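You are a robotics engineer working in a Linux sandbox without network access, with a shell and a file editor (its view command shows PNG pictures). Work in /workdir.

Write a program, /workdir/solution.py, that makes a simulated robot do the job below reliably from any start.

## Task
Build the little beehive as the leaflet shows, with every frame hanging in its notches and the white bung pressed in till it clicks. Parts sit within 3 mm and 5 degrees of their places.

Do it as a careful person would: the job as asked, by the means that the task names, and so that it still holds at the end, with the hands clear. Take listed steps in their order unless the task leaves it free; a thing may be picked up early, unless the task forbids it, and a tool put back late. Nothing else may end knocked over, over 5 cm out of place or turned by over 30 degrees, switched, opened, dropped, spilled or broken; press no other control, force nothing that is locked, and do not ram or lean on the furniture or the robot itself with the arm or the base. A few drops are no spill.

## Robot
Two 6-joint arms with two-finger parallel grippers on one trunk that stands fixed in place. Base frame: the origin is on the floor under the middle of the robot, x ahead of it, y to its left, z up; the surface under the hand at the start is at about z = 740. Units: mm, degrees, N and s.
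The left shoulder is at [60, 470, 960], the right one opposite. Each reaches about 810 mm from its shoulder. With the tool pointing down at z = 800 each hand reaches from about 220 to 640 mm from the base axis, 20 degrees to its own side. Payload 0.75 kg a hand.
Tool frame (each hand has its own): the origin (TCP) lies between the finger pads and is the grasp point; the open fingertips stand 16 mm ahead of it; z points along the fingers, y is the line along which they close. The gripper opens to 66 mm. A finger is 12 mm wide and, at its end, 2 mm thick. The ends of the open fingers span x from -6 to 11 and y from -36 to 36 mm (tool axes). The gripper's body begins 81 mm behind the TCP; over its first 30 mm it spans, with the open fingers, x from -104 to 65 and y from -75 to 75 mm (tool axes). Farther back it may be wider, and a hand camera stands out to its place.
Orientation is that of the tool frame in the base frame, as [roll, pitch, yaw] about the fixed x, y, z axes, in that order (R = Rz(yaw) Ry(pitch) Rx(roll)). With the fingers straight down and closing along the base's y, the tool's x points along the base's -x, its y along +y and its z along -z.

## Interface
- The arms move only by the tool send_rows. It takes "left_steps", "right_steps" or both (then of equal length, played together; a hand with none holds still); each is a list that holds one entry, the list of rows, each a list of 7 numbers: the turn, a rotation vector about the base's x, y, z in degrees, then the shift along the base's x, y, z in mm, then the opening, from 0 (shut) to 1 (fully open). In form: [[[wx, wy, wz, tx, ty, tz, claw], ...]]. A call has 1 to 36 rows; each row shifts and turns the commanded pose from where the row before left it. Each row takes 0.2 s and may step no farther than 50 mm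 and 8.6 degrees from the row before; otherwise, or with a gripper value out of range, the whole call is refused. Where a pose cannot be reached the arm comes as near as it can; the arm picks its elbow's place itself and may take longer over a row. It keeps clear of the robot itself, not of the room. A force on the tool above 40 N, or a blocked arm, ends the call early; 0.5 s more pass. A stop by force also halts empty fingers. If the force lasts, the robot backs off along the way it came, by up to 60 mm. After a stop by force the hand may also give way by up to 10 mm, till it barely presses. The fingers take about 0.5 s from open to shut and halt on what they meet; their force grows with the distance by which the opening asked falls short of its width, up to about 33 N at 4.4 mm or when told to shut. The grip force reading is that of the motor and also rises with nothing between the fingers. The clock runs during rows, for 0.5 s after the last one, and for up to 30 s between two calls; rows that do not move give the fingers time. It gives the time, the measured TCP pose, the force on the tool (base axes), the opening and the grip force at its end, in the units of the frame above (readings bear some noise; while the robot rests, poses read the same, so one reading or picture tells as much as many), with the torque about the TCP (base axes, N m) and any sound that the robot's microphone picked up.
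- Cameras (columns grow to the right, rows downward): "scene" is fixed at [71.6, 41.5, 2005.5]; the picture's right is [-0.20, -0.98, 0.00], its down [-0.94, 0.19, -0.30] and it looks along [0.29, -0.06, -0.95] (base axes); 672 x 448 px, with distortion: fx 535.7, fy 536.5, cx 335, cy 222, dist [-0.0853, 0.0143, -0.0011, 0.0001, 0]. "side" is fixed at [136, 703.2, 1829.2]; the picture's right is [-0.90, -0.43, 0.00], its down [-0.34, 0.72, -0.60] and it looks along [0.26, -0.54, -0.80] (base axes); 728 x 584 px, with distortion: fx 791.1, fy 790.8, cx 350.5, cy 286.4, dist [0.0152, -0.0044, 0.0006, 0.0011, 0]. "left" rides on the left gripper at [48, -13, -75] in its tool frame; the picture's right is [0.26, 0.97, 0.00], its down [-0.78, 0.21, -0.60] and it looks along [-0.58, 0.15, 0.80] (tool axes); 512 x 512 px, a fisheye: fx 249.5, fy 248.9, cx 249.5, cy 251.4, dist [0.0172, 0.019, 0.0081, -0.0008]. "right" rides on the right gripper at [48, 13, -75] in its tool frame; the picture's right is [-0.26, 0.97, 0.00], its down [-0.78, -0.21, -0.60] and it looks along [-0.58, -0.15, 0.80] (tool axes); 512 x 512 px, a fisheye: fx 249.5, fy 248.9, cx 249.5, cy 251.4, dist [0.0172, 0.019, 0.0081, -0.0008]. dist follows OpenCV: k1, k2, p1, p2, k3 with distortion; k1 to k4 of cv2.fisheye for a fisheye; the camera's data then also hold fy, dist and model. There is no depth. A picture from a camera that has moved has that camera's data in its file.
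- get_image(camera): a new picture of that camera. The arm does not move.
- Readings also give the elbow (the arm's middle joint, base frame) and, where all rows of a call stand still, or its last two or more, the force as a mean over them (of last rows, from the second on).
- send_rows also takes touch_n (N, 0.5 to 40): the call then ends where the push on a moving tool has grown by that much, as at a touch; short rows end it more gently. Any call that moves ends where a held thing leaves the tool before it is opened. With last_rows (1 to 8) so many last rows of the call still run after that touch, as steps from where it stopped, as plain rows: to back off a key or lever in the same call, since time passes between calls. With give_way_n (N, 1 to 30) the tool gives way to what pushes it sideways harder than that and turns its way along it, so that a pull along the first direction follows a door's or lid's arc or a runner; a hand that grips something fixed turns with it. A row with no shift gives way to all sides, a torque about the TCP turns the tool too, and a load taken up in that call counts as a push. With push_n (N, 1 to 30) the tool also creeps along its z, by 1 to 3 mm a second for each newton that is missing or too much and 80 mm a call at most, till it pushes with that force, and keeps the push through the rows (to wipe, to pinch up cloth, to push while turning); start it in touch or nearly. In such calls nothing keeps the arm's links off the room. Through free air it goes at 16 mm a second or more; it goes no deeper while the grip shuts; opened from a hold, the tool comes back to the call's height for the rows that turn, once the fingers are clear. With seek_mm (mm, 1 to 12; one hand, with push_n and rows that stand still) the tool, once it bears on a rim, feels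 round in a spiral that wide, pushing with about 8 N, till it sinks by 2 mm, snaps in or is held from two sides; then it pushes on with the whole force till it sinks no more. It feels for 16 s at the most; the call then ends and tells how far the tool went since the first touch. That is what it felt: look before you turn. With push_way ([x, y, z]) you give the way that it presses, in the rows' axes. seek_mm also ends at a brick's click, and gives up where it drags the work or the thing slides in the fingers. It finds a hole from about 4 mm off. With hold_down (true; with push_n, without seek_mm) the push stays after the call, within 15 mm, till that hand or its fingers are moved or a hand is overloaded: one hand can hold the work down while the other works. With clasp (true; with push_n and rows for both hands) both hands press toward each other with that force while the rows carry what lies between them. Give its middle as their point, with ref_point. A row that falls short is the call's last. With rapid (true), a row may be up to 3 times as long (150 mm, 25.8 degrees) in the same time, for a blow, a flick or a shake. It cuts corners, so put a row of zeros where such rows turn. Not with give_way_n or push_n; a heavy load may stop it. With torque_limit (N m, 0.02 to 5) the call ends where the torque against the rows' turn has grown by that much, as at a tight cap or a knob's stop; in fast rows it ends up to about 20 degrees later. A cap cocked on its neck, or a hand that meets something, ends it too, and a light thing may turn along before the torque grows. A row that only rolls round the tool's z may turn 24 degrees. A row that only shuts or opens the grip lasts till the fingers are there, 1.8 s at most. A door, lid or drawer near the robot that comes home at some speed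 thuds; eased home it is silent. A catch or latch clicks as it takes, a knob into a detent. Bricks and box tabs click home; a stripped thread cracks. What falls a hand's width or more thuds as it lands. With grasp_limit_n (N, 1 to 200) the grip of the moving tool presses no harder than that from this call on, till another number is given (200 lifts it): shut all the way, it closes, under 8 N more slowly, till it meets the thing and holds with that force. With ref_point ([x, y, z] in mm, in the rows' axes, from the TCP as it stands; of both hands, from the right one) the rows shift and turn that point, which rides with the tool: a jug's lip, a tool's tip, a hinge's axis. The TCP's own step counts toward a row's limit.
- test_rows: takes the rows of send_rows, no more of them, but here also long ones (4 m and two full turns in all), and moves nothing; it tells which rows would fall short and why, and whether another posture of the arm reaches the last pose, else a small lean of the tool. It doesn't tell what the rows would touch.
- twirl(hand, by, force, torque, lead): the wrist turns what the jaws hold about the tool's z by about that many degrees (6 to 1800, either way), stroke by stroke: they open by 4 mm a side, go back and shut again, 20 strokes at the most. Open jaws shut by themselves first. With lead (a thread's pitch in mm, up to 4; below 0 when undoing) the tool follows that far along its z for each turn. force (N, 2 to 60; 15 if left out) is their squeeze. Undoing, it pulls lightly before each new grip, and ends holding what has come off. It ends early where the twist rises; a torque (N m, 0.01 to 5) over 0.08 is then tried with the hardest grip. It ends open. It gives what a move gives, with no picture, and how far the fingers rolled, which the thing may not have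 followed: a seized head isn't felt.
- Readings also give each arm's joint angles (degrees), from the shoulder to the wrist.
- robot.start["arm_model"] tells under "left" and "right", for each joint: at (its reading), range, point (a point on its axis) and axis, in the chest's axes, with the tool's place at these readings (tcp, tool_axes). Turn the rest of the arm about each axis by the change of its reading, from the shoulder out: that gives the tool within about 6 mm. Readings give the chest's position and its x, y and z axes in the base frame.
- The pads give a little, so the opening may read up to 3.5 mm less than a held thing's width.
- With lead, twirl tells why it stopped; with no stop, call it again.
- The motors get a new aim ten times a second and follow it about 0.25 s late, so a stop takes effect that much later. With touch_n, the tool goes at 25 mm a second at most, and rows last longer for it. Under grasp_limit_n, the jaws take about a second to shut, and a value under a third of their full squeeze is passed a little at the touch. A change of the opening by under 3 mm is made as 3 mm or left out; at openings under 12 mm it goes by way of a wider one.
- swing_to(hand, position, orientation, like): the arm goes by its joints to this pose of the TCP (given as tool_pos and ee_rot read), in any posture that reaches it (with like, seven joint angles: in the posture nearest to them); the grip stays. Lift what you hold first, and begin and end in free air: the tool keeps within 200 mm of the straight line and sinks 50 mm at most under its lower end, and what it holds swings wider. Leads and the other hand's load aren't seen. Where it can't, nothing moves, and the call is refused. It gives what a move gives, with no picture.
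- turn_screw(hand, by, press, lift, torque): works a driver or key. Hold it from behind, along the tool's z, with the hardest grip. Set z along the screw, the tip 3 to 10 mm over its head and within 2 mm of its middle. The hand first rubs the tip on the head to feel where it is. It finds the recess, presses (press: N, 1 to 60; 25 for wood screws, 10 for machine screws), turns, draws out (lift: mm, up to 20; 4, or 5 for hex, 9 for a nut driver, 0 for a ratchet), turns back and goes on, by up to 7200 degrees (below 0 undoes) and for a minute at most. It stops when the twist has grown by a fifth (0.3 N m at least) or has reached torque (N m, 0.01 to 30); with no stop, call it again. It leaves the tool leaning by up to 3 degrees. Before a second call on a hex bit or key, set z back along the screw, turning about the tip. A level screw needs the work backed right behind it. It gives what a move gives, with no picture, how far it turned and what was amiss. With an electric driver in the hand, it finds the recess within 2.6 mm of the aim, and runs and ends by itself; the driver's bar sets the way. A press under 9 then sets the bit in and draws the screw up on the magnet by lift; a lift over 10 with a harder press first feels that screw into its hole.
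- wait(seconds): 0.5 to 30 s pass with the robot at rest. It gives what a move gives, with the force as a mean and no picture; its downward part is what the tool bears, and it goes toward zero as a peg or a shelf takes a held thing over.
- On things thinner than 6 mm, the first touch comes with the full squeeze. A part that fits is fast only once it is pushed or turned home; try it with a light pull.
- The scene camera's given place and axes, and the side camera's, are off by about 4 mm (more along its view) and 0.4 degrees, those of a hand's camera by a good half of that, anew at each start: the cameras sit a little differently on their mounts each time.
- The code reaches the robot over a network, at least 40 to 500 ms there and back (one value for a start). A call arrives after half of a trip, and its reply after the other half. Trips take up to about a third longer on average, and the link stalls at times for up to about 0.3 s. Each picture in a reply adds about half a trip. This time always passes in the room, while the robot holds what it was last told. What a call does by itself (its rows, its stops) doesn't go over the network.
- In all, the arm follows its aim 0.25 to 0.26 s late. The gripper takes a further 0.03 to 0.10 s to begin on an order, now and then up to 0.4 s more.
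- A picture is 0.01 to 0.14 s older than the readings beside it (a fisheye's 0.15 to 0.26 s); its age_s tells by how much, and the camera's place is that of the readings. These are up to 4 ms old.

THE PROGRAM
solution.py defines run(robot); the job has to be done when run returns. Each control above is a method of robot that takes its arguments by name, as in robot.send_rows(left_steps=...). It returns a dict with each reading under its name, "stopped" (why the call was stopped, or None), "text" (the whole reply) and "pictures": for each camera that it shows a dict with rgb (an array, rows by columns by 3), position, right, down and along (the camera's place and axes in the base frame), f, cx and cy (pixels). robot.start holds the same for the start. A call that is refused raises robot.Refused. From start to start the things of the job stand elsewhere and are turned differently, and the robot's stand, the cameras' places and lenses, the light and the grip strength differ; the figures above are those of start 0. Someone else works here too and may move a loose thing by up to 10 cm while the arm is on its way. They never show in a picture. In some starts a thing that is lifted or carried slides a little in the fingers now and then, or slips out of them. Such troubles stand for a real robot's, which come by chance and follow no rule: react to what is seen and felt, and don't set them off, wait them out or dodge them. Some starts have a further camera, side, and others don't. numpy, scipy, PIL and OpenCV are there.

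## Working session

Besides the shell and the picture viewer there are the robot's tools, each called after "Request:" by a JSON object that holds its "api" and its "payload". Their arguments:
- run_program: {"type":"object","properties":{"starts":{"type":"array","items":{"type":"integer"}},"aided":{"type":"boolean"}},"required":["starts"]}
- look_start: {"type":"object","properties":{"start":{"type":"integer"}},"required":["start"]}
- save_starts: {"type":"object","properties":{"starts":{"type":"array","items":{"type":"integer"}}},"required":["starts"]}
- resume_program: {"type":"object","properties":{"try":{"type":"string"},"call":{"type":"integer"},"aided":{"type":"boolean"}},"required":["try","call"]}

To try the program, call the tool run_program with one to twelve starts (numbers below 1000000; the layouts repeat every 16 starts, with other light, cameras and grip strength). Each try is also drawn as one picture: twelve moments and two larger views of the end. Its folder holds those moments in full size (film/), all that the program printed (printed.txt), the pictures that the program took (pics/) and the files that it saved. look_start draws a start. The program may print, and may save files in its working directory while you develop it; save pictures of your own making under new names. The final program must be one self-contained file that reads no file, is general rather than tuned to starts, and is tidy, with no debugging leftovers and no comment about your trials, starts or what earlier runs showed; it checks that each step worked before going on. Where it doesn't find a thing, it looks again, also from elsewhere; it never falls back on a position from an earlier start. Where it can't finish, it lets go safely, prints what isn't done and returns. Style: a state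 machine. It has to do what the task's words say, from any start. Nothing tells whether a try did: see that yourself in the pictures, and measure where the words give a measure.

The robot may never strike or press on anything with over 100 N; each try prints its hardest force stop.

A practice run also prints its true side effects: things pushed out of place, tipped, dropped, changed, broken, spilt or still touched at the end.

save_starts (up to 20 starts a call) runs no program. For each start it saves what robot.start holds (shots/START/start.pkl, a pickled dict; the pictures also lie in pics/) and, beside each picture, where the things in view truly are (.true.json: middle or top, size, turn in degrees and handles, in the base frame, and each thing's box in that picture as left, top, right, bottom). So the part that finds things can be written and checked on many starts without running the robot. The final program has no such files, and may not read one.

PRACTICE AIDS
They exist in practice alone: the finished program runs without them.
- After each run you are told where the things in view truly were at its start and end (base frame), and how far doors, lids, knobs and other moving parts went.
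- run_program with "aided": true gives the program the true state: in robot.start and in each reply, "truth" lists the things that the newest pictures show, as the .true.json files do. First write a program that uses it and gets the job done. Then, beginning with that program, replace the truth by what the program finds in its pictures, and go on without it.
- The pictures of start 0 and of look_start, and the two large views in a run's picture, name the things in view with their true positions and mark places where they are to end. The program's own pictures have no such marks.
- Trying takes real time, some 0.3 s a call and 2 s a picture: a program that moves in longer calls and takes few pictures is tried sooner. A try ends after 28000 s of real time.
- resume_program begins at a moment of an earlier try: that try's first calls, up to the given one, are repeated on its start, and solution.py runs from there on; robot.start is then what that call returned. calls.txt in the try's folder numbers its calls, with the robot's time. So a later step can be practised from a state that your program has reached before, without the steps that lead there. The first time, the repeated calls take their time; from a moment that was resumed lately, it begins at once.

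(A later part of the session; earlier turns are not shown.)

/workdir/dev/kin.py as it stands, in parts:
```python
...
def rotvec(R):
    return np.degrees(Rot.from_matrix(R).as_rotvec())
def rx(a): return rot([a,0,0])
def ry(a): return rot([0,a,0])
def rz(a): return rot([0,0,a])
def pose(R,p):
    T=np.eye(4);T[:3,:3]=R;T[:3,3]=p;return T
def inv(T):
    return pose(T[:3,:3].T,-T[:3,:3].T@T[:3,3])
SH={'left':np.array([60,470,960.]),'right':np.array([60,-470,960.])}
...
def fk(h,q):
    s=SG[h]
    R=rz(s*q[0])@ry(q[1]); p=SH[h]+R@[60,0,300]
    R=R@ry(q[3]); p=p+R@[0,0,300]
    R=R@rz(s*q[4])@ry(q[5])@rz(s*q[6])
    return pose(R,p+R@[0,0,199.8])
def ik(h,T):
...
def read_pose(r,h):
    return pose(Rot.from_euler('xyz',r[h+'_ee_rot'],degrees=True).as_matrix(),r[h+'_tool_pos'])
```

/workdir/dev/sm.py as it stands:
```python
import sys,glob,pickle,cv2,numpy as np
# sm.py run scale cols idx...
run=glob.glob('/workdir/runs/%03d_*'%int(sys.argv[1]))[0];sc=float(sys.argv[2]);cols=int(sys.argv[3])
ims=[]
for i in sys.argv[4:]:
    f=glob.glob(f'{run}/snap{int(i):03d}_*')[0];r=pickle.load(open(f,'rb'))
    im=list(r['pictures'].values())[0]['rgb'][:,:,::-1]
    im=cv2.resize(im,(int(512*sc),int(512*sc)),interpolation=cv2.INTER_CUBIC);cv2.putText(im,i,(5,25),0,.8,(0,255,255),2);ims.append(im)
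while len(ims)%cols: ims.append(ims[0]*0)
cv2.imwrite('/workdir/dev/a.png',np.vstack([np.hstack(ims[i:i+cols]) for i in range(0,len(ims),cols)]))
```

```bash
cd /workdir && python3 -c "import matplotlib" 2>&1; cat > dev/plot.py <<'E'
import numpy as np,cv2
COL=[(200,0,0),(0,0,220),(0,150,0),(0,160,220),(160,0,160),(120,120,0),(0,0,0)]
def panel(series,title='',w=450,h=200):
    im=np.full((h,w,3),255,np.uint8)
    series=[(np.arange(len(s)),np.asarray(s)) if np.ndim(s[0])==0 else s for s in series]
    X=np.concatenate([s[0] for s in series]);Y=np.concatenate([s[1] for s in series])
    x0,x1,y0,y1=X.min(),X.max()+1e-9,np.nanmin(Y),np.nanmax(Y)+1e-9
    fy=lambda y:h-8-(y-y0)/(y1-y0)*(h-26)
    if y0<0<y1: cv2.line(im,(40,int(fy(0))),(w,int(fy(0))),(200,200,200))
    for s,c in zip(series,COL*5):
        P=np.c_[40+(np.asarray(s[0])-x0)/(x1-x0)*(w-48),fy(np.asarray(s[1]))].astype(np.int32)
        if len(s)<3: cv2.polylines(im,[P],False,c,1,cv2.LINE_AA)
        for p in P: cv2.circle(im,tuple(map(int,p)),1 if len(s)<3 else 2,c,-1)
    for t,p in (('%.2f'%y1,(0,22)),('%.2f'%y0,(0,h-4)),(title+' x:%.1f..%.1f'%(x0,x1),(60,12))): cv2.putText(im,t,p,0,.4,(0,0,0),1,cv2.LINE_AA)
    cv2.rectangle(im,(0,0),(w-1,h-1),(150,150,150))
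    return im
def grid(ims,cols,f='/workdir/dev/a.png'):
    ims=list(ims)
    while len(ims)%cols: ims.append(ims[0]*0)
    cv2.imwrite(f,np.vstack([np.hstack(ims[i:i+cols]) for i in range(0,len(ims),cols)]))
E
python3 dev/sm.py 6 0.8 3 0 2 8 10 12 18 3 21 23; cp dev/a.png dev/b.png
cat > dev/t2.py <<'E'
from kin import *
from plot import *
import pickle
ims=[]
D=[]
for s in (3,9):
    log=pickle.load(open(f'/workdir/runs/006_start{s}/log.pkl','rb'))
    for k,h in enumerate(SH):
        C=np.array([l[k] for l in log]);Q=np.array([ik(h,read_pose(l[2],h)) for l in log]);J=np.array([l[2][h+'_joint angles'] for l in log])
        print((Q-J).mean(0).round(3),(Q-J).std(0).round(3))
        D.append((s,h,C,Q))
for j in (0,1,3,4,5,6):
    for s,h,C,Q in D[:3]:
        ims.append(panel([C[:,j]-C[0,j],Q[:,j]-C[0,j]],f'{s} {h} {j}',480,190))
grid(ims,3)
E
cd dev; python3 t2.py
```

```text
Traceback (most recent call last):
  File "<string>", line 1, in <module>
    import matplotlib
ModuleNotFoundError: No module named 'matplotlib'
[-0.005 -0.109  0.     0.131  0.    -0.069  0.04 ] [0.035 0.036 0.    0.057 0.048 0.055 0.055]
[-0.001 -0.104  0.     0.111  0.001 -0.051  0.042] [0.034 0.044 0.    0.048 0.048 0.042 0.053]
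[ 0.002 -0.105  0.     0.134  0.017 -0.061  0.031] [0.035 0.037 0.    0.051 0.047 0.056 0.059]
[-0.002 -0.101  0.     0.108  0.002 -0.056  0.035] [0.032 0.034 0.    0.042 0.039 0.043 0.047]
```

View /workdir/dev/a.png

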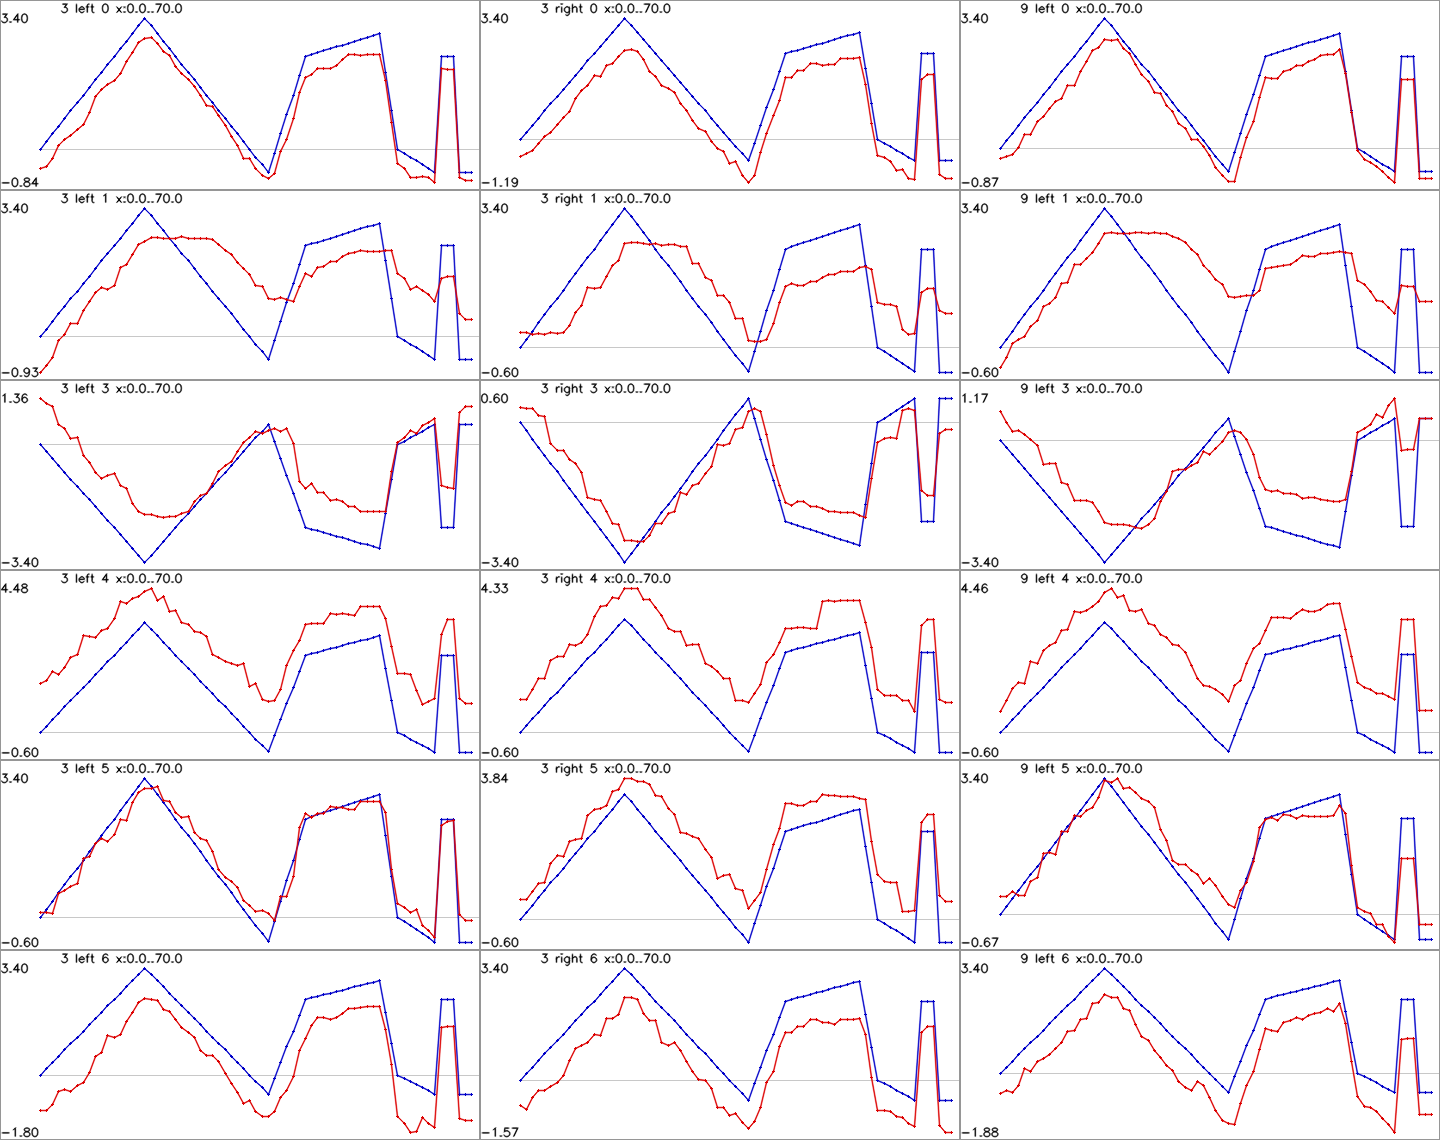

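View /workdir/dev/b.png

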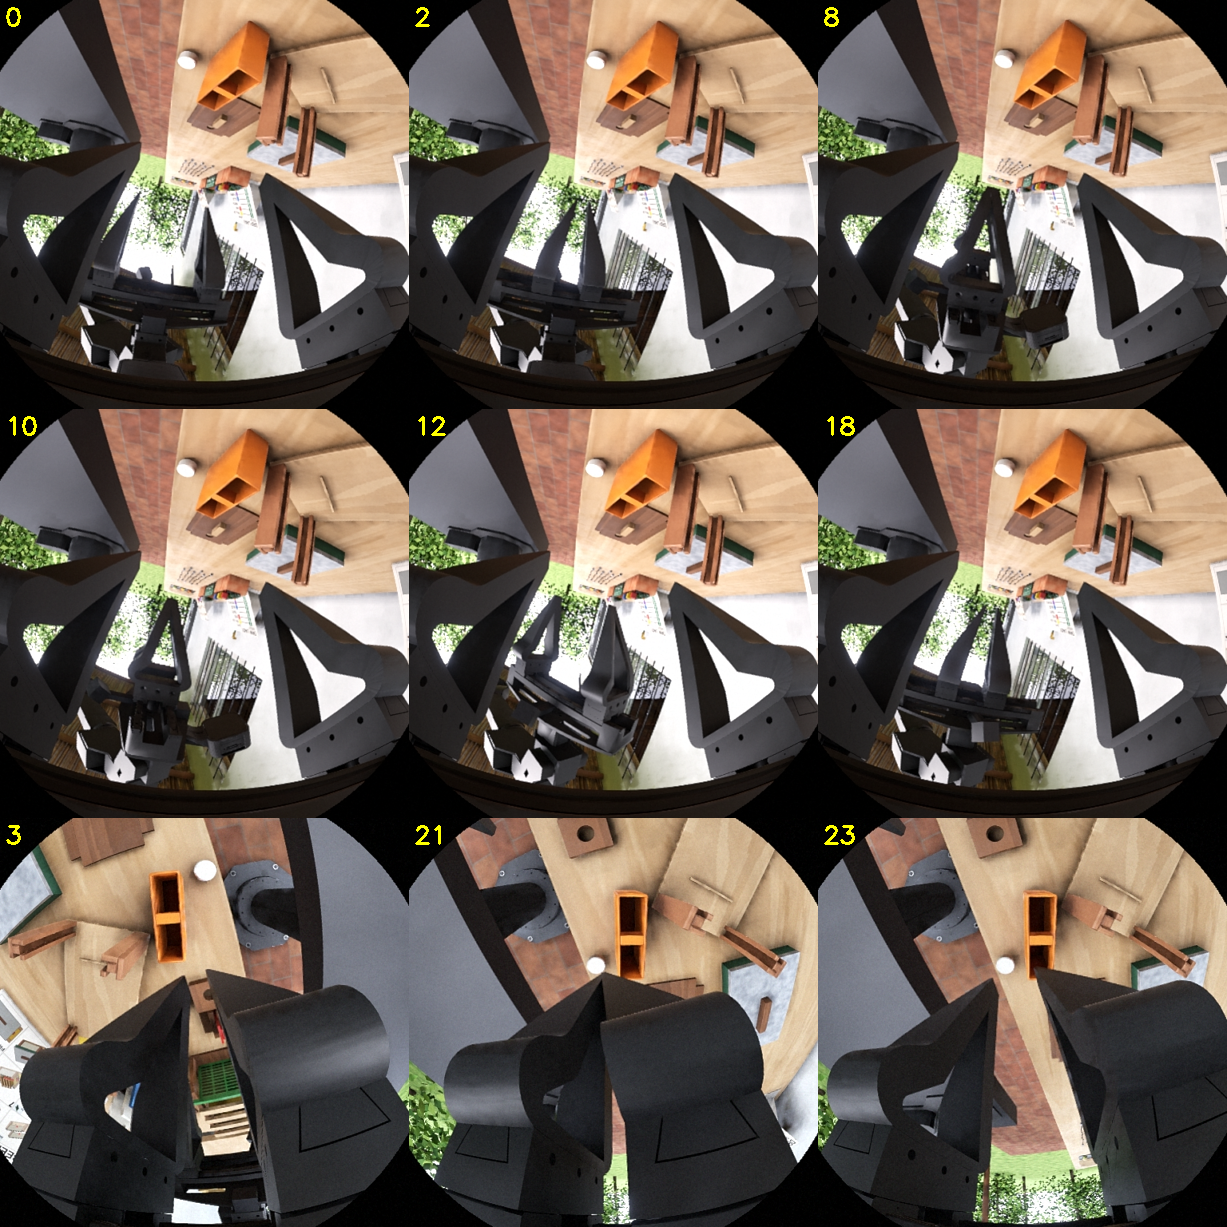

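```bash
cd /workdir && cat > dev/t3.py <<'E'
from kin import *
import pickle,glob
from scipy.optimize import least_squares
# refine link constants from the arm models and the readings of all saved starts
D=[];M={'left':[],'right':[]}
for s in range(32):
    d=pickle.load(open(f'/workdir/shots/{s}/start.pkl','rb'))
    for h in SH:
        T=read_pose(d,h);D.append((h,d['arm_model'][h]['at'],T))
        p=d['pictures'][h];C=pose(np.c_[p['right'],p['down'],p['along']],p['position']);M[h].append(inv(T)@C)
for h in SH:
    print(h,np.mean(M[h],0).round(4),np.std(M[h],0).round(3)[:3,3])
    E=np.array([np.r_[(inv(fk(h,q))@T)[:3,3],rotvec((inv(fk(h,q))@T)[:3,:3])] for a,q,T in D if a==h]);print(E.mean(0).round(2),E.std(0).round(2))
    print(Rot.from_matrix(np.mean(M[h],0)[:3,:3]).as_euler('ZXZ',degrees=True))
E
cd dev; python3 t3.py
cat > geo0.py <<'E'
from kin import *
import cv2,pickle,glob,json
class Cam:
    def __init__(s,p):
        s.T=pose(Rot.from_matrix(np.c_[p['right'],p['down'],p['along']]).as_matrix(),p['position'])
        s.f=np.array([p['f'],p['fy']]);s.c=np.array([p['cx'],p['cy']]);s.k=np.array(p['dist']);s.fish=p['model']=='fisheye';s.rgb=p['rgb']
    def proj(s,P):
        k=s.k
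        if s.fish:
            r=np.hypot(P[...,0],P[...,1])+1e-9;t=np.arctan2(r,P[...,2]);t2=t*t
            return P[...,:2]*(t*(1+t2*(k[0]+t2*(k[1]+t2*(k[2]+t2*k[3]))))/r)[...,None]*s.f+s.c
        x=P[...,0]/P[...,2];y=P[...,1]/P[...,2];r2=x*x+y*y;g=1+r2*(k[0]+r2*(k[1]+r2*k[4]))
        return np.stack([x*g+2*k[2]*x*y+k[3]*(r2+2*x*x),y*g+k[2]*(r2+2*y*y)+2*k[3]*x*y],-1)*s.f+s.c
    def ray(s,uv):
        K=np.array([[s.f[0],0,s.c[0]],[0,s.f[1],s.c[1]],[0,0,1]]);uv=np.asarray(uv,float).reshape(-1,1,2)
        n=(cv2.fisheye.undistortPoints(uv,K,s.k) if s.fish else cv2.undistortPoints(uv,K,s.k))[:,0]
        d=np.c_[n,np.ones(len(n))];return d/np.linalg.norm(d,axis=1)[:,None]
def app(T,P): return np.asarray(P,float)@T[:3,:3].T+T[:3,3]
def snapcam(run,i):
    f=glob.glob(f'/workdir/runs/{run}*/snap{i:03d}_*')[0];r=pickle.load(open(f,'rb'));return Cam(list(r['pictures'].values())[0])
def truth(s):
    seen={}
    for c in ('scene','side','left','right'):
        for t in json.load(open(f'/workdir/shots/{s}/pics/000_{c}.true.json'))['things']: seen[(t['name'],tuple(t['centre']))]=t
    return list(seen.values())
def boxedges(lo,hi,n=12):
    out=[]
    for a in range(3):
        b,c=(a+1)%3,(a+2)%3
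        for u in (lo[b],hi[b]):
            for v in (lo[c],hi[c]):
                P=np.zeros((n,3));P[:,a]=np.linspace(lo[a],hi[a],n);P[:,b]=u;P[:,c]=v;out.append(P)
    return out
E
cat > t4.py <<'E'
from geo0 import *
from plot import grid
ims=[]
for i in (5,8,13,20,22,24):
    c=snapcam('004',i);im=c.rgb[:,:,::-1].copy()
    for t in truth(3):
        T=pose(rz(t['yaw']),t['centre']);h=np.array(t['size'])/2
        for P in boxedges(-h,h):
            Q=app(inv(c.T)@T,P)
            if Q[:,2].min()>10: cv2.polylines(im,[(c.proj(Q)*16).astype(np.int32)],False,(255,0,255),1,cv2.LINE_AA,4)
    ims.append(im[:400])
grid(ims,3)
E
python3 t4.py
```

```text
left [[ 2.55900e-01 -7.75700e-01 -5.76900e-01  4.78082e+01]
 [ 9.66700e-01  2.05600e-01  1.52500e-01 -1.34076e+01]
 [ 3.00000e-04 -5.96700e-01  8.02500e-01 -7.54915e+01]
 [ 0.00000e+00  0.00000e+00  0.00000e+00  1.00000e+00]] [0.171 0.177 0.191]
[ 0.23  0.22 -0.13  0.   -0.04 -0.03] [0.12 0.2  0.12 0.02 0.03 0.03]
[-104.80379106   36.63092908  179.9683038 ]
right [[-2.56100e-01 -7.75800e-01 -5.76700e-01  4.81365e+01]
 [ 9.66600e-01 -2.05300e-01 -1.53200e-01  1.25671e+01]
 [ 4.00000e-04 -5.96700e-01  8.02500e-01 -7.50483e+01]
 [ 0.00000e+00  0.00000e+00  0.00000e+00  1.00000e+00]] [0.167 0.197 0.18 ]
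[ 0.18 -0.36 -0.2   0.   -0.05  0.05] [0.12 0.15 0.11 0.03 0.02 0.03]
[-75.12520635  36.63162116 179.95829488]
```

View /workdir/dev/a.png

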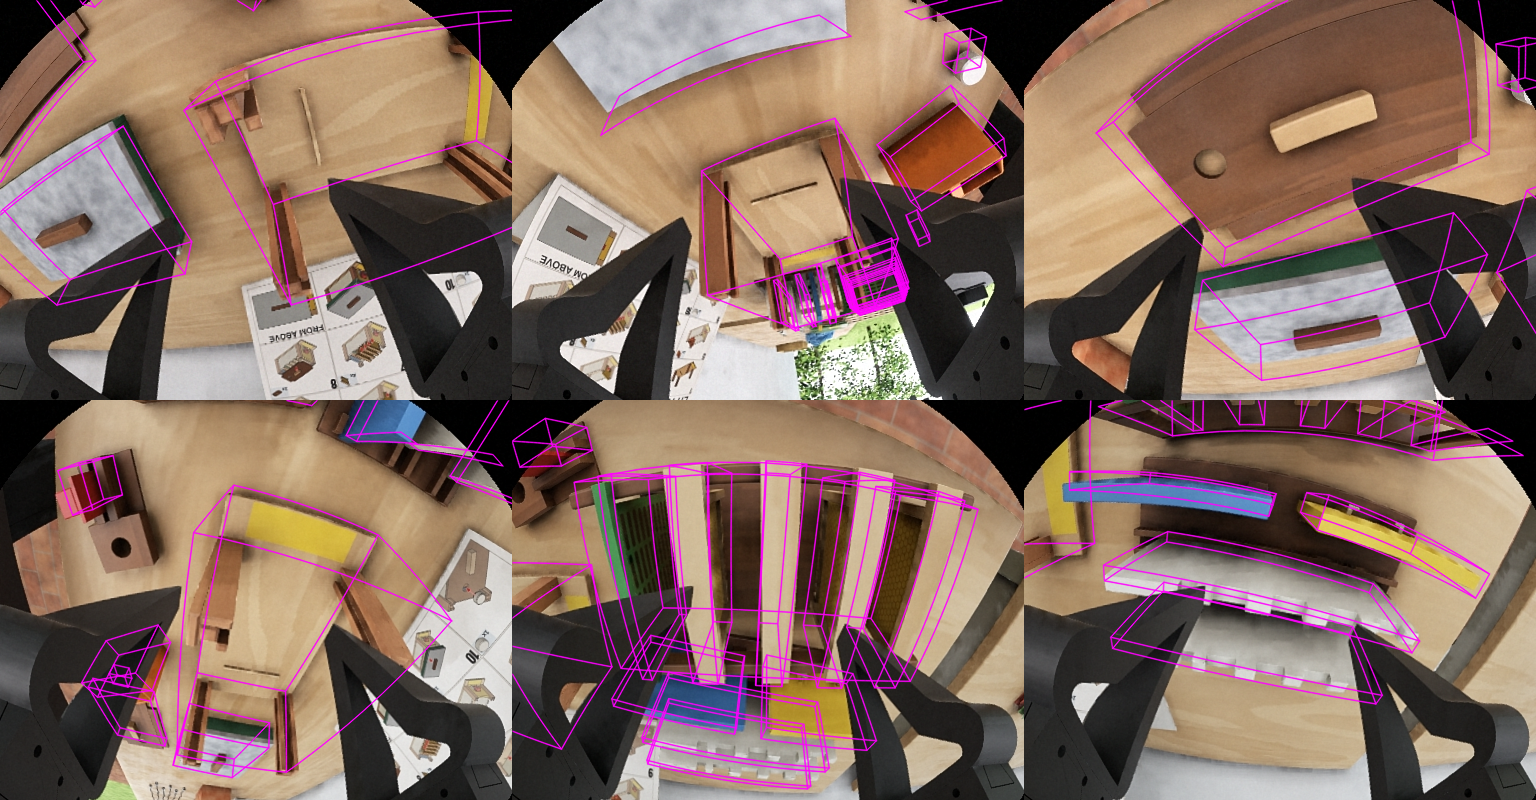

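```bash
cd /workdir/dev && cat > t5.py <<'E'
from kin import *
import pickle
def jac(h,q):
    T=fk(h,q);J=[]
    for j in (0,1,3,4,5,6):
        d=np.array(q,float);d[j]+=.01;U=fk(h,d);J.append(np.r_[(U-T)[:3,3]/1000/np.radians(.01),rotvec(U[:3,:3]@T[:3,:3].T)/.01])
    return np.array(J).T
for s in (3,9):
    log=pickle.load(open(f'/workdir/runs/006_start{s}/log.pkl','rb'))
    for k,h in enumerate(SH):
        C=np.array([l[k] for l in log]);Q=np.array([ik(h,read_pose(l[2],h)) for l in log])
        tau=np.array([jac(h,q).T@np.r_[l[2][h+'_contact_force'],l[2][h+'_wrist_torque']] for q,l in zip(Q,log)])
        E=(Q-C)[:,[0,1,3,4,5,6]]
        o=[]
        for j in range(6):
            p=np.polyfit(E[:,j],tau[:,j],1);o.append('K%.2f e0 %.2f res %.2f tau[%.2f %.2f]'%(p[0],-p[1]/p[0],(tau[:,j]-np.polyval(p,E[:,j])).std(),*np.percentile(tau[:,j],[10,90])))
        print(s,h,*o,sep='\n   ')
E
python3 t5.py
```

```text
3
   left
   K0.16 e0 -0.55 res 0.34 tau[-0.41 0.40]
   K-0.53 e0 1.09 res 0.70 tau[-0.62 1.52]
   K5.62 e0 0.63 res 1.42 tau[-3.69 4.14]
   K0.47 e0 1.35 res 0.16 tau[-0.29 0.24]
   K-5.68 e0 0.14 res 1.30 tau[-2.39 2.41]
   K0.07 e0 -1.01 res 0.05 tau[-0.06 0.07]
3
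   right
   K0.32 e0 -0.70 res 0.18 tau[-0.19 0.23]
   K-0.29 e0 1.16 res 0.39 tau[-0.28 0.91]
   K4.85 e0 0.10 res 1.02 tau[-3.02 3.11]
   K0.58 e0 1.17 res 0.12 tau[-0.28 0.22]
   K-3.82 e0 0.74 res 0.88 tau[-1.84 1.59]
   K0.10 e0 -0.91 res 0.04 tau[-0.05 0.05]
9
   left
   K0.23 e0 -0.52 res 0.24 tau[-0.29 0.35]
   K-0.59 e0 0.92 res 0.74 tau[-0.85 1.50]
   K4.49 e0 0.50 res 1.87 tau[-3.71 4.10]
   K0.50 e0 1.27 res 0.14 tau[-0.24 0.24]
   K-3.14 e0 0.19 res 1.56 tau[-2.43 2.39]
   K0.09 e0 -0.85 res 0.05 tau[-0.07 0.05]
9
   right
   K0.18 e0 -0.78 res 0.18 tau[-0.24 0.21]
   K-0.39 e0 0.72 res 0.43 tau[-0.38 0.97]
   K5.28 e0 -0.27 res 0.83 tau[-3.27 3.47]
   K0.62 e0 1.29 res 0.12 tau[-0.29 0.18]
   K-4.34 e0 1.21 res 0.84 tau[-1.92 1.72]
   K0.04 e0 -0.94 res 0.03 tau[-0.05 0.05]
```

```bash
cd /workdir/dev && cat >> t5.py <<'E'
print('=====')
np.set_printoptions(suppress=True,linewidth=150)
for s in (3,):
    log=pickle.load(open(f'/workdir/runs/006_start{s}/log.pkl','rb'))
    for k,h in enumerate(SH):
        C=np.array([l[k] for l in log]);Q=np.array([ik(h,read_pose(l[2],h)) for l in log])
        W=np.array([np.r_[l[2][h+'_contact_force'],l[2][h+'_wrist_torque']] for l in log])
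        E=np.c_[(Q-C)[:,[0,1,3,4,5,6]],np.ones(len(Q))]
        A=np.linalg.lstsq(E,W,rcond=None)[0];print(h);print(A.T.round(2));print((W-E@A).std(0).round(2))
        J=jac(h,Q.mean(0));print(np.linalg.inv(J.T).round(2))
        print('cart noise',np.array([ (fk(h,q)-fk(h,c))[:3,3] for q,c in zip(Q,C)])[8:18].round(1).T)
        print(W[8:18].T)
E
python3 t5.py | sed -n '/=====/,$p'
```

```text
=====
left
[[ 6.78  6.43 -0.44  5.52 -1.41  3.3  -2.68]
 [-7.26 -4.7   0.08 -5.78  1.29 -2.41  3.68]
 [ 1.99 -0.36 -2.31  3.12 -1.49  2.39 -0.05]
 [-0.04  0.01 -0.03  0.08 -0.04  0.12  0.01]
 [ 0.28  0.02 -0.08  0.3  -0.08  0.23  0.01]
 [ 0.12  0.    0.01  0.03  0.   -0.02 -0.02]]
[2.44 1.87 1.23 0.07 0.1  0.02]
[[-1.28  2.79 -4.43  0.48  1.75 -1.31]
 [-1.72 -2.07  3.29  0.86 -1.06 -2.16]
 [ 0.   -0.72 -2.26 -0.19  2.97  0.34]
 [ 0.32  0.34 -0.74 -1.1   0.94  0.68]
 [-0.23  0.48 -0.93  0.69  1.29 -0.28]
 [ 0.16 -0.05  0.09 -0.53 -0.14  1.36]]
cart noise [[-2.  -2.8 -2.6 -2.2 -2.5 -2.8 -2.8 -2.9 -2.9 -2.4]
 [ 4.1  3.2  3.3  4.3  5.4  4.7  4.4  3.9  3.9  4.8]
 [-0.2 -0.2  0.4  1.3  0.8 -1.1 -0.3  0.2 -0.2  0.3]]
[[ -9.6   -9.1   -4.3   -4.6   -2.1  -10.    -9.9   -9.3   -9.3   -7.2 ]
 [  7.1    7.5    4.6    4.6    1.2    7.4    8.2    7.4    6.5    6.7 ]
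 [ -3.5   -3.    -0.7   -0.3    1.2   -3.1   -3.6   -2.3   -2.2   -2.3 ]
 [ -0.04  -0.16   0.08   0.     0.23  -0.1   -0.13  -0.04  -0.12  -0.01]
 [ -0.11  -0.14  -0.07  -0.03   0.1   -0.23  -0.19  -0.14  -0.12  -0.13]
 [  0.     0.01  -0.03  -0.01  -0.04  -0.02   0.03  -0.01   0.01  -0.02]]
right
[[ 0.13  6.5   0.05  2.21  0.99  4.53  1.41]
 [-0.25  3.92  1.02  2.2   2.09  3.21 -1.26]
 [ 0.88 -1.18 -3.08  1.21  0.05  2.37  0.7 ]
 [ 0.02 -0.02 -0.01  0.03 -0.06 -0.06 -0.04]
 [ 0.34  0.02 -0.09  0.2   0.05  0.11  0.06]
 [-0.01 -0.02 -0.05 -0.06 -0.05 -0.04  0.07]]
[1.68 1.02 0.88 0.05 0.09 0.02]
[[-1.31  2.68 -3.53 -0.07  0.91 -1.25]
 [ 2.36  1.49 -1.96  0.1   0.37  2.35]
 [ 0.   -1.15 -2.04 -0.05  3.19  0.16]
 [-0.47 -0.29  0.4   0.91 -0.55 -0.82]
 [-0.26  0.55 -0.68  0.48  1.03 -0.38]
 [ 0.02  0.03 -0.04 -0.04  0.05 -0.96]]
cart noise [[-3.6 -3.8 -3.2 -2.4 -3.7 -3.3 -2.7 -2.3 -2.5 -1.9]
 [-3.9 -3.8 -3.7 -3.6 -2.5 -3.6 -3.2 -3.8 -4.7 -4.2]
 [ 3.6  2.4  2.6  3.1  4.   4.2  4.1  4.2  3.7  3.4]]
[[-6.7  -7.1  -7.2  -7.   -7.   -7.2  -6.8  -6.8  -6.4  -7.4 ]
 [-3.8  -4.9  -4.6  -4.2  -3.8  -4.7  -3.8  -5.3  -4.4  -5.4 ]
 [-2.8  -1.8  -2.4  -2.1  -2.2  -2.1  -1.   -1.2  -1.3  -2.7 ]
 [ 0.   -0.02 -0.01  0.01  0.06  0.    0.02  0.05 -0.05  0.06]
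 [-0.23 -0.04 -0.17 -0.16 -0.21 -0.13 -0.18 -0.26 -0.1  -0.23]
 [ 0.04  0.02  0.04  0.02  0.05  0.05  0.05  0.03  0.04  0.02]]
```

```bash
cd /workdir && cat > dev/mot0.py <<'E'
import pickle,time
LOG=open('log.txt','w')
def log(*a): print(*a,file=LOG,flush=True)
MOVES=[]
def okq(q): return q is not None and q[3]>33 and q[1]<68 and q[5]<122 and q[5]>15 and abs(q[6])<170 and abs(q[4])<170
class Arm:
    def __init__(s,robot,h):
        s.robot=robot;s.h=h;s.cmd=read_pose(robot.start,h);s.claw=1.0;s.r=robot.start
    def go(s,T,claw=None,v=30,w=6,hold=1,joint=False,**kw):
        if claw is not None: s.claw=claw
        q0=ik(s.h,s.cmd);q1=ik(s.h,T)
        d=T[:3,3]-s.cmd[:3,3];rv=rotvec(T[:3,:3]@s.cmd[:3,:3].T)
        if joint:
            P=[fk(s.h,q0+(q1-q0)*t) for t in np.linspace(0,1,21)]
            n=int(np.ceil(20*max(max(np.linalg.norm((a-b)[:3,3])/v,np.linalg.norm(rotvec(a[:3,:3]@b[:3,:3].T))/w) for a,b in zip(P,P[1:]))+1e-6))
            P=[fk(s.h,q0+(q1-q0)*t) for t in np.linspace(0,1,n+1)]
            rows=[[*rotvec(b[:3,:3]@a[:3,:3].T),*(b-a)[:3,3],s.claw] for a,b in zip(P,P[1:])]
        else:
            n=int(max(1,np.ceil(np.linalg.norm(d)/v),np.ceil(np.linalg.norm(rv)/w)))
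            rows=[[*(rv/n),*(d/n),s.claw]]*n
        rows=[[float(x) for x in r] for r in rows+[[0,0,0,0,0,0,s.claw]]*hold]
        for i in range(0,len(rows),36):
            s.r=s.robot.send_rows(**{s.h+'_steps':[rows[i:i+36]]},**kw)
        s.cmd=T.copy();s.show();return s.r
    def show(s):
        T=s.cmd;M=read_pose(s.r,s.h);MOVES.append((s.h,T,s.r))
        log(s.h,'t',s.r['time'],'to',T[:3,3].round(0),'err',(M-T)[:3,3].round(1),rotvec(M[:3,:3]@T[:3,:3].T).round(1),'F',s.r[s.h+'_contact_force'],s.r[s.h+'_gripper_width'],s.r['stopped'],s.r[s.h+'_joint angles'])
    def swing(s,T):
        s.r=s.robot.swing_to(hand=s.h,position=T[:3,3].tolist(),orientation=Rot.from_matrix(T[:3,:3]).as_euler('xyz',degrees=True).tolist(),like=ik(s.h,T).tolist());s.cmd=T.copy();log('swing');s.show()
def down(yaw,p,tilt=0,roll=0):
    return pose(rz(yaw)@ry(180-tilt)@rx(roll),p)
N=[0]
def snap(robot,c,a=None):
    r=robot.get_image(camera=c)
    if a: r['read']=a.r;r['cmd']=a.cmd
    pickle.dump(r,open(f'snap{N[0]:03d}_{c}.pkl','wb'));N[0]+=1
    log('snap',N[0]-1,c)
    return r
E
cat > dev/e4.py <<'E'
def run(robot):
    L=Arm(robot,'left');R=Arm(robot,'right');th={t['name']:t for t in robot.start['truth']}
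    rng=np.random.default_rng(int(th['hive floor']['centre'][0]))
    for a,y in ((L,1),(R,-1)):
        a.swing(down(-40*y,[330,250*y,1030]));a.go(a.cmd);a.go(down(-40*y,[330,250*y,1060]));a.go(down(-40*y,[330,250*y,1030]))
        a.go(down(45*y,[260,670*y,1030]),joint=True)
    snap(robot,'scene');snap(robot,'side')
    for a,y,names in ((L,1,['hive floor']*3+['end wall','entrance wall','notched side wall','wax frame','queen excluder','entrance gate']),(R,-1,['hive floor']*4+['candy feeder','crown board','hive roof','feed hole bung'])):
        V=[]
        for n in names*3:
            for k in range(3000):
                c=np.array(th[n]['centre']);yaw=rng.uniform(-180,180);t=rng.uniform(-15,45)
                top=th[n]['foot_top_z'][1]
                T=down(yaw,c+[*rng.normal(0,50 if 'floor' in n else 20,2),0],t,rng.normal(0,8))
                T[2,3]=rng.uniform(925,980);T[:2,3]-=T[:2,2]*(T[2,3]-c[2])*.8
                q=ik(a.h,T)
                if okq(q) and T[0,3]<600 and T[0,3]>240: V.append((q[6],T));break
        V.sort(key=lambda v:v[0])
        for _,T in V:
            U=T.copy();U[2,3]=max(U[2,3],955)
            a.go(U,joint=True,v=40,w=8)
            if U[2,3]>T[2,3]: a.go(T)
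            snap(robot,a.h,a)
            if U[2,3]>T[2,3]: a.go(U,hold=0)
        a.go(down(45*y,[260,670*y,1030]),joint=True)
    L.go(down(-30,[500,216,1000],30),joint=True)
    for r in (640,660,675,683,688,675,640):
        L.go(down(-30,[60+r*.866,470-r*.5,920],30))
    L.go(down(-30,[500,216,1000],30),joint=True)
    pickle.dump(MOVES,open('moves.pkl','wb'))
E
cat dev/kin.py dev/mot0.py dev/e4.py > solution.py
```

```text
(no output)
```

Request:
{"api": "run_program", "payload": {"starts": [4,13,15,39], "aided": true}}

```text
start 4: the program ran to its end; ended at 266 s after 181 calls; force stops 0; side effects: none; picture: runs/007_start4/film.png
truly, at the start (base frame, mm): hive floor middle [453.0, -60.0, 809.0], turned -96.0 degrees; notched side wall middle [544.0, 282.0, 798.0], turned -90.0 degrees; notched side wall middle [596.0, 282.0, 798.0], turned -90.0 degrees; end wall middle [492.0, 214.0, 798.0], turned -90.0 degrees; entrance wall middle [488.0, 350.0, 798.0], turned -90.0 degrees; wax frame middle [357.0, 411.0, 808.0], turned -81.0 degrees; wax frame middle [364.0, 368.0, 808.0], turned -81.0 degrees; wax frame middle [370.0, 324.0, 808.0], turned -81.0 degrees; wax frame middle [377.0, 281.0, 808.0], turned -81.0 degrees; queen excluder middle [384.0, 237.0, 802.0], turned -81.0 degrees; candy feeder middle [615.0, -144.0, 782.0], turned -19.0 degrees; entrance gate middle [291.0, 70.0, 770.0], turned -103.0 degrees; crown board middle [333.0, -414.0, 751.0], turned -99.0 degrees; hive roof middle [549.0, -406.0, 768.0], turned -95.0 degrees; feed hole bung middle [626.0, 51.0, 750.0], turned 5.0 degrees; small parts block middle [295.0, 41.0, 753.0], turned -103.0 degrees
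truly, at the end (base frame, mm): hive floor middle [453.0, -60.0, 809.0], turned -96.0 degrees; notched side wall middle [544.0, 282.0, 798.0], turned -90.0 degrees; notched side wall middle [596.0, 282.0, 798.0], turned -90.0 degrees; end wall middle [492.0, 214.0, 798.0], turned -90.0 degrees; entrance wall middle [488.0, 350.0, 798.0], turned -90.0 degrees; wax frame middle [357.0, 411.0, 808.0], turned -81.0 degrees; wax frame middle [364.0, 368.0, 808.0], turned -81.0 degrees; wax frame middle [370.0, 324.0, 808.0], turned -81.0 degrees; wax frame middle [377.0, 281.0, 808.0], turned -81.0 degrees; queen excluder middle [384.0, 237.0, 802.0], turned -81.0 degrees; candy feeder middle [615.0, -144.0, 782.0], turned -19.0 degrees; entrance gate middle [291.0, 70.0, 770.0], turned -103.0 degrees; crown board middle [333.0, -414.0, 751.0], turned -99.0 degrees; hive roof middle [549.0, -406.0, 768.0], turned -95.0 degrees; feed hole bung middle [626.0, 51.0, 750.0], turned 5.0 degrees; slotted board middle [544.0, 282.0, 750.0], turned -90.0 degrees

start 13: the program ran to its end; ended at 232 s after 198 calls; force stops 0; side effects: none; picture: runs/007_start13/film.png
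truly, at the start (base frame, mm): hive floor middle [477.0, -13.0, 809.0], turned -87.0 degrees; notched side wall middle [559.0, 341.0, 798.0], turned -98.0 degrees; notched side wall middle [611.0, 334.0, 798.0], turned -98.0 degrees; end wall middle [498.0, 282.0, 798.0], turned -98.0 degrees; entrance wall middle [514.0, 417.0, 798.0], turned -98.0 degrees; wax frame middle [358.0, 418.0, 808.0], turned -84.0 degrees; wax frame middle [363.0, 374.0, 808.0], turned -84.0 degrees; wax frame middle [367.0, 331.0, 808.0], turned -84.0 degrees; wax frame middle [372.0, 287.0, 808.0], turned -84.0 degrees; queen excluder middle [377.0, 243.0, 802.0], turned -84.0 degrees; candy feeder middle [325.0, -109.0, 782.0], turned 168.0 degrees; entrance gate middle [314.0, 82.0, 770.0], turned -91.0 degrees; crown board middle [428.0, -415.0, 751.0], turned -103.0 degrees; hive roof middle [623.0, -385.0, 768.0], turned 90.0 degrees; feed hole bung middle [600.0, -65.0, 750.0], turned 21.0 degrees; frame cradle middle [367.0, 331.0, 791.0], turned -84.0 degrees
truly, at the end (base frame, mm): hive floor middle [477.0, -13.0, 809.0], turned -87.0 degrees; notched side wall middle [559.0, 341.0, 798.0], turned -98.0 degrees; notched side wall middle [611.0, 334.0, 798.0], turned -98.0 degrees; end wall middle [498.0, 282.0, 798.0], turned -98.0 degrees; entrance wall middle [514.0, 417.0, 798.0], turned -98.0 degrees; wax frame middle [358.0, 418.0, 808.0], turned -84.0 degrees; wax frame middle [363.0, 374.0, 808.0], turned -84.0 degrees; wax frame middle [367.0, 331.0, 808.0], turned -84.0 degrees; wax frame middle [372.0, 287.0, 808.0], turned -84.0 degrees; queen excluder middle [377.0, 243.0, 802.0], turned -84.0 degrees; candy feeder middle [325.0, -109.0, 782.0], turned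 168.0 degrees; entrance gate middle [314.0, 82.0, 770.0], turned -91.0 degrees; crown board middle [428.0, -415.0, 751.0], turned -103.0 degrees; hive roof middle [623.0, -385.0, 768.0], turned 90.0 degrees; feed hole bung middle [600.0, -65.0, 750.0], turned 21.0 degrees; slotted board middle [559.0, 341.0, 750.0], turned -98.0 degrees

start 15: the program ran to its end; ended at 218 s after 187 calls; force stops 0; side effects: none; picture: runs/007_start15/film.png
truly, at the start (base frame, mm): hive floor middle [537.0, -51.0, 809.0], turned -3.0 degrees; notched side wall middle [584.0, 314.0, 798.0], turned -106.0 degrees; notched side wall middle [634.0, 300.0, 798.0], turned -106.0 degrees; end wall middle [515.0, 263.0, 798.0], turned -106.0 degrees; entrance wall middle [549.0, 395.0, 798.0], turned -106.0 degrees; wax frame middle [366.0, 415.0, 808.0], turned -88.0 degrees; wax frame middle [367.0, 371.0, 808.0], turned -88.0 degrees; wax frame middle [369.0, 327.0, 808.0], turned -88.0 degrees; wax frame middle [371.0, 283.0, 808.0], turned -88.0 degrees; queen excluder middle [373.0, 239.0, 802.0], turned -88.0 degrees; candy feeder middle [326.0, -112.0, 782.0], turned 16.0 degrees; entrance gate middle [323.0, 138.0, 770.0], turned -80.0 degrees; crown board middle [355.0, -337.0, 751.0], turned -95.0 degrees; hive roof middle [599.0, -363.0, 768.0], turned 26.0 degrees; feed hole bung middle [497.0, 78.0, 750.0], turned 95.0 degrees; frame cradle middle [369.0, 327.0, 791.0], turned -88.0 degrees
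truly, at the end (base frame, mm): hive floor middle [537.0, -51.0, 809.0], turned -3.0 degrees; notched side wall middle [584.0, 314.0, 798.0], turned -106.0 degrees; notched side wall middle [634.0, 300.0, 798.0], turned -106.0 degrees; end wall middle [515.0, 263.0, 798.0], turned -106.0 degrees; entrance wall middle [549.0, 395.0, 798.0], turned -106.0 degrees; wax frame middle [366.0, 415.0, 808.0], turned -88.0 degrees; wax frame middle [367.0, 371.0, 808.0], turned -88.0 degrees; wax frame middle [369.0, 327.0, 808.0], turned -88.0 degrees; wax frame middle [371.0, 283.0, 808.0], turned -88.0 degrees; queen excluder middle [373.0, 239.0, 802.0], turned -88.0 degrees; candy feeder middle [326.0, -112.0, 782.0], turned 16.0 degrees; entrance gate middle [323.0, 138.0, 770.0], turned -80.0 degrees; crown board middle [355.0, -337.0, 751.0], turned -95.0 degrees; hive roof middle [599.0, -363.0, 768.0], turned 26.0 degrees; feed hole bung middle [497.0, 78.0, 750.0], turned 95.0 degrees; slotted board middle [584.0, 314.0, 750.0], turned -106.0 degrees

start 39: the program ran to its end; ended at 232 s after 177 calls; force stops 0; side effects: none; picture: runs/007_start39/film.png
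truly, at the start (base frame, mm): hive floor middle [595.0, -111.0, 809.0], turned -165.0 degrees; notched side wall middle [643.0, 214.0, 798.0], turned -89.0 degrees; notched side wall middle [695.0, 215.0, 798.0], turned -89.0 degrees; end wall middle [592.0, 145.0, 798.0], turned -89.0 degrees; entrance wall middle [585.0, 281.0, 798.0], turned -89.0 degrees; wax frame middle [414.0, 383.0, 808.0], turned -75.0 degrees; wax frame middle [425.0, 341.0, 808.0], turned -75.0 degrees; wax frame middle [437.0, 298.0, 808.0], turned -75.0 degrees; wax frame middle [448.0, 256.0, 808.0], turned -75.0 degrees; queen excluder middle [460.0, 213.0, 802.0], turned -75.0 degrees; candy feeder middle [390.0, -108.0, 782.0], turned -5.0 degrees; entrance gate middle [460.0, 116.0, 770.0], turned -80.0 degrees; crown board middle [434.0, -351.0, 751.0], turned -88.0 degrees; hive roof middle [651.0, -475.0, 768.0], turned 99.0 degrees; feed hole bung middle [584.0, 36.0, 750.0], turned 173.0 degrees; frame cradle middle [437.0, 298.0, 791.0], turned -75.0 degrees
truly, at the end (base frame, mm): hive floor middle [595.0, -111.0, 809.0], turned -165.0 degrees; notched side wall middle [643.0, 214.0, 798.0], turned -89.0 degrees; notched side wall middle [695.0, 215.0, 798.0], turned -89.0 degrees; end wall middle [592.0, 145.0, 798.0], turned -89.0 degrees; entrance wall middle [585.0, 281.0, 798.0], turned -89.0 degrees; wax frame middle [414.0, 383.0, 808.0], turned -75.0 degrees; wax frame middle [425.0, 341.0, 808.0], turned -75.0 degrees; wax frame middle [437.0, 298.0, 808.0], turned -75.0 degrees; wax frame middle [448.0, 256.0, 808.0], turned -75.0 degrees; queen excluder middle [460.0, 213.0, 802.0], turned -75.0 degrees; candy feeder middle [390.0, -108.0, 782.0], turned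 -5.0 degrees; entrance gate middle [460.0, 116.0, 770.0], turned -80.0 degrees; crown board middle [434.0, -351.0, 751.0], turned -88.0 degrees; hive roof middle [651.0, -475.0, 768.0], turned 99.0 degrees; feed hole bung middle [584.0, 36.0, 750.0], turned 173.0 degrees; frame cradle middle [437.0, 298.0, 791.0], turned -75.0 degrees
```

```bash
cd /workdir; head -7 runs/007_start4/log.txt; tail -9 runs/007_start4/log.txt; grep -v -e None -e snap -e swing runs/007*/log.txt
```

```text
swing
left t 1.6 to [ 330.  250. 1030.] err [  0.8  -2.  -10.8] [1.3 1.5 0.2] F [7.7, -7.0, 2.8] 66.0 None [39.3, 0.1, 0.0, 97.8, 0.0, 84.2, -0.5]
left t 2.7 to [ 330.  250. 1030.] err [  0.9  -1.7 -11. ] [1.3 1.5 0.2] F [8.0, -7.0, 2.9] 66.0 None [39.3, 0.1, 0.0, 97.8, 0.0, 84.2, -0.6]
left t 3.9 to [ 330.  250. 1060.] err [  0.1  -1.  -16. ] [1.6 1.9 0.2] F [0.8, -0.7, -5.0] 66.0 None [39.3, -0.3, 0.0, 93.5, 0.0, 89.3, -0.6]
left t 5.1 to [ 330.  250. 1030.] err [ 0.  -1.1 -9.7] [1.1 1.3 0.2] F [6.4, -5.6, 3.1] 66.0 None [39.3, -0.3, 0.0, 98.1, 0.0, 84.0, -0.6]
left t 9.7 to [ 260.  670. 1030.] err [ 2.   0.4 -8.2] [-1.2  1.3 -0.2] F [6.5, 6.4, 1.7] 66.0 None [-44.7, -12.3, 0.0, 110.8, -0.1, 83.4, 0.0]
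swing
left t 254.2 to [ 500.  216. 1000.] err [-3.7  3.5 -7.4] [0.4 1.1 0.4] F [-8.6, 5.3, -1.2] 66.0 None [29.8, 11.2, 0.0, 93.4, 0.1, 46.7, 0.2]
left t 256.4 to [614. 150. 920.] err [-3.3  2.4 -9.1] [0.3 1.  0.4] F [-14.1, 7.4, -1.4] 66.0 None [29.9, 41.9, 0.0, 59.2, 0.1, 50.0, 0.2]
left t 257.6 to [632. 140. 920.] err [-3.2  2.  -9.2] [0.3 1.  0.4] F [-15.8, 9.3, -0.9] 66.0 None [29.9, 47.5, 0.0, 48.9, 0.1, 54.7, 0.3]
left t 258.8 to [645. 132. 920.] err [-2.8  1.9 -9.8] [0.3 1.  0.4] F [-17.2, 10.1, -2.4] 66.0 None [30.0, 52.9, 0.0, 38.7, 0.1, 59.4, 0.3]
left t 260.1 to [651. 128. 920.] err [ -2.7   1.7 -10.6] [0.3 1.1 0.4] F [-20.4, 11.3, -3.3] 66.0 None [30.0, 56.7, 0.0, 31.5, 0.1, 62.9, 0.3]
left t 261.2 to [656. 126. 920.] err [ -2.9   0.9 -10.6] [0.3 1.1 0.4] F [-17.8, 10.3, -1.4] 66.0 None [30.0, 59.9, 0.0, 25.2, 0.1, 66.0, 0.3]
left t 262.4 to [645. 132. 920.] err [ -3.9   2.6 -37.9] [1.5 3.  0.3] F [21.2, -12.1, 0.0] 66.0 None [30.0, 55.7, 0.0, 37.9, 0.1, 59.8, 0.2]
left t 263.7 to [614. 150. 920.] err [ -3.5   2.2 -34.1] [1.4 2.9 0.3] F [16.5, -9.6, -1.3] 66.0 None [30.0, 44.7, 0.0, 58.2, 0.1, 50.3, 0.2]
left t 265.9 to [ 500.  216. 1000.] err [  0.6   0.2 -21.3] [1.1 2.3 0.3] F [11.3, -6.0, 1.3] 66.0 None [29.9, 13.4, 0.0, 92.5, 0.2, 46.7, 0.1]
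```

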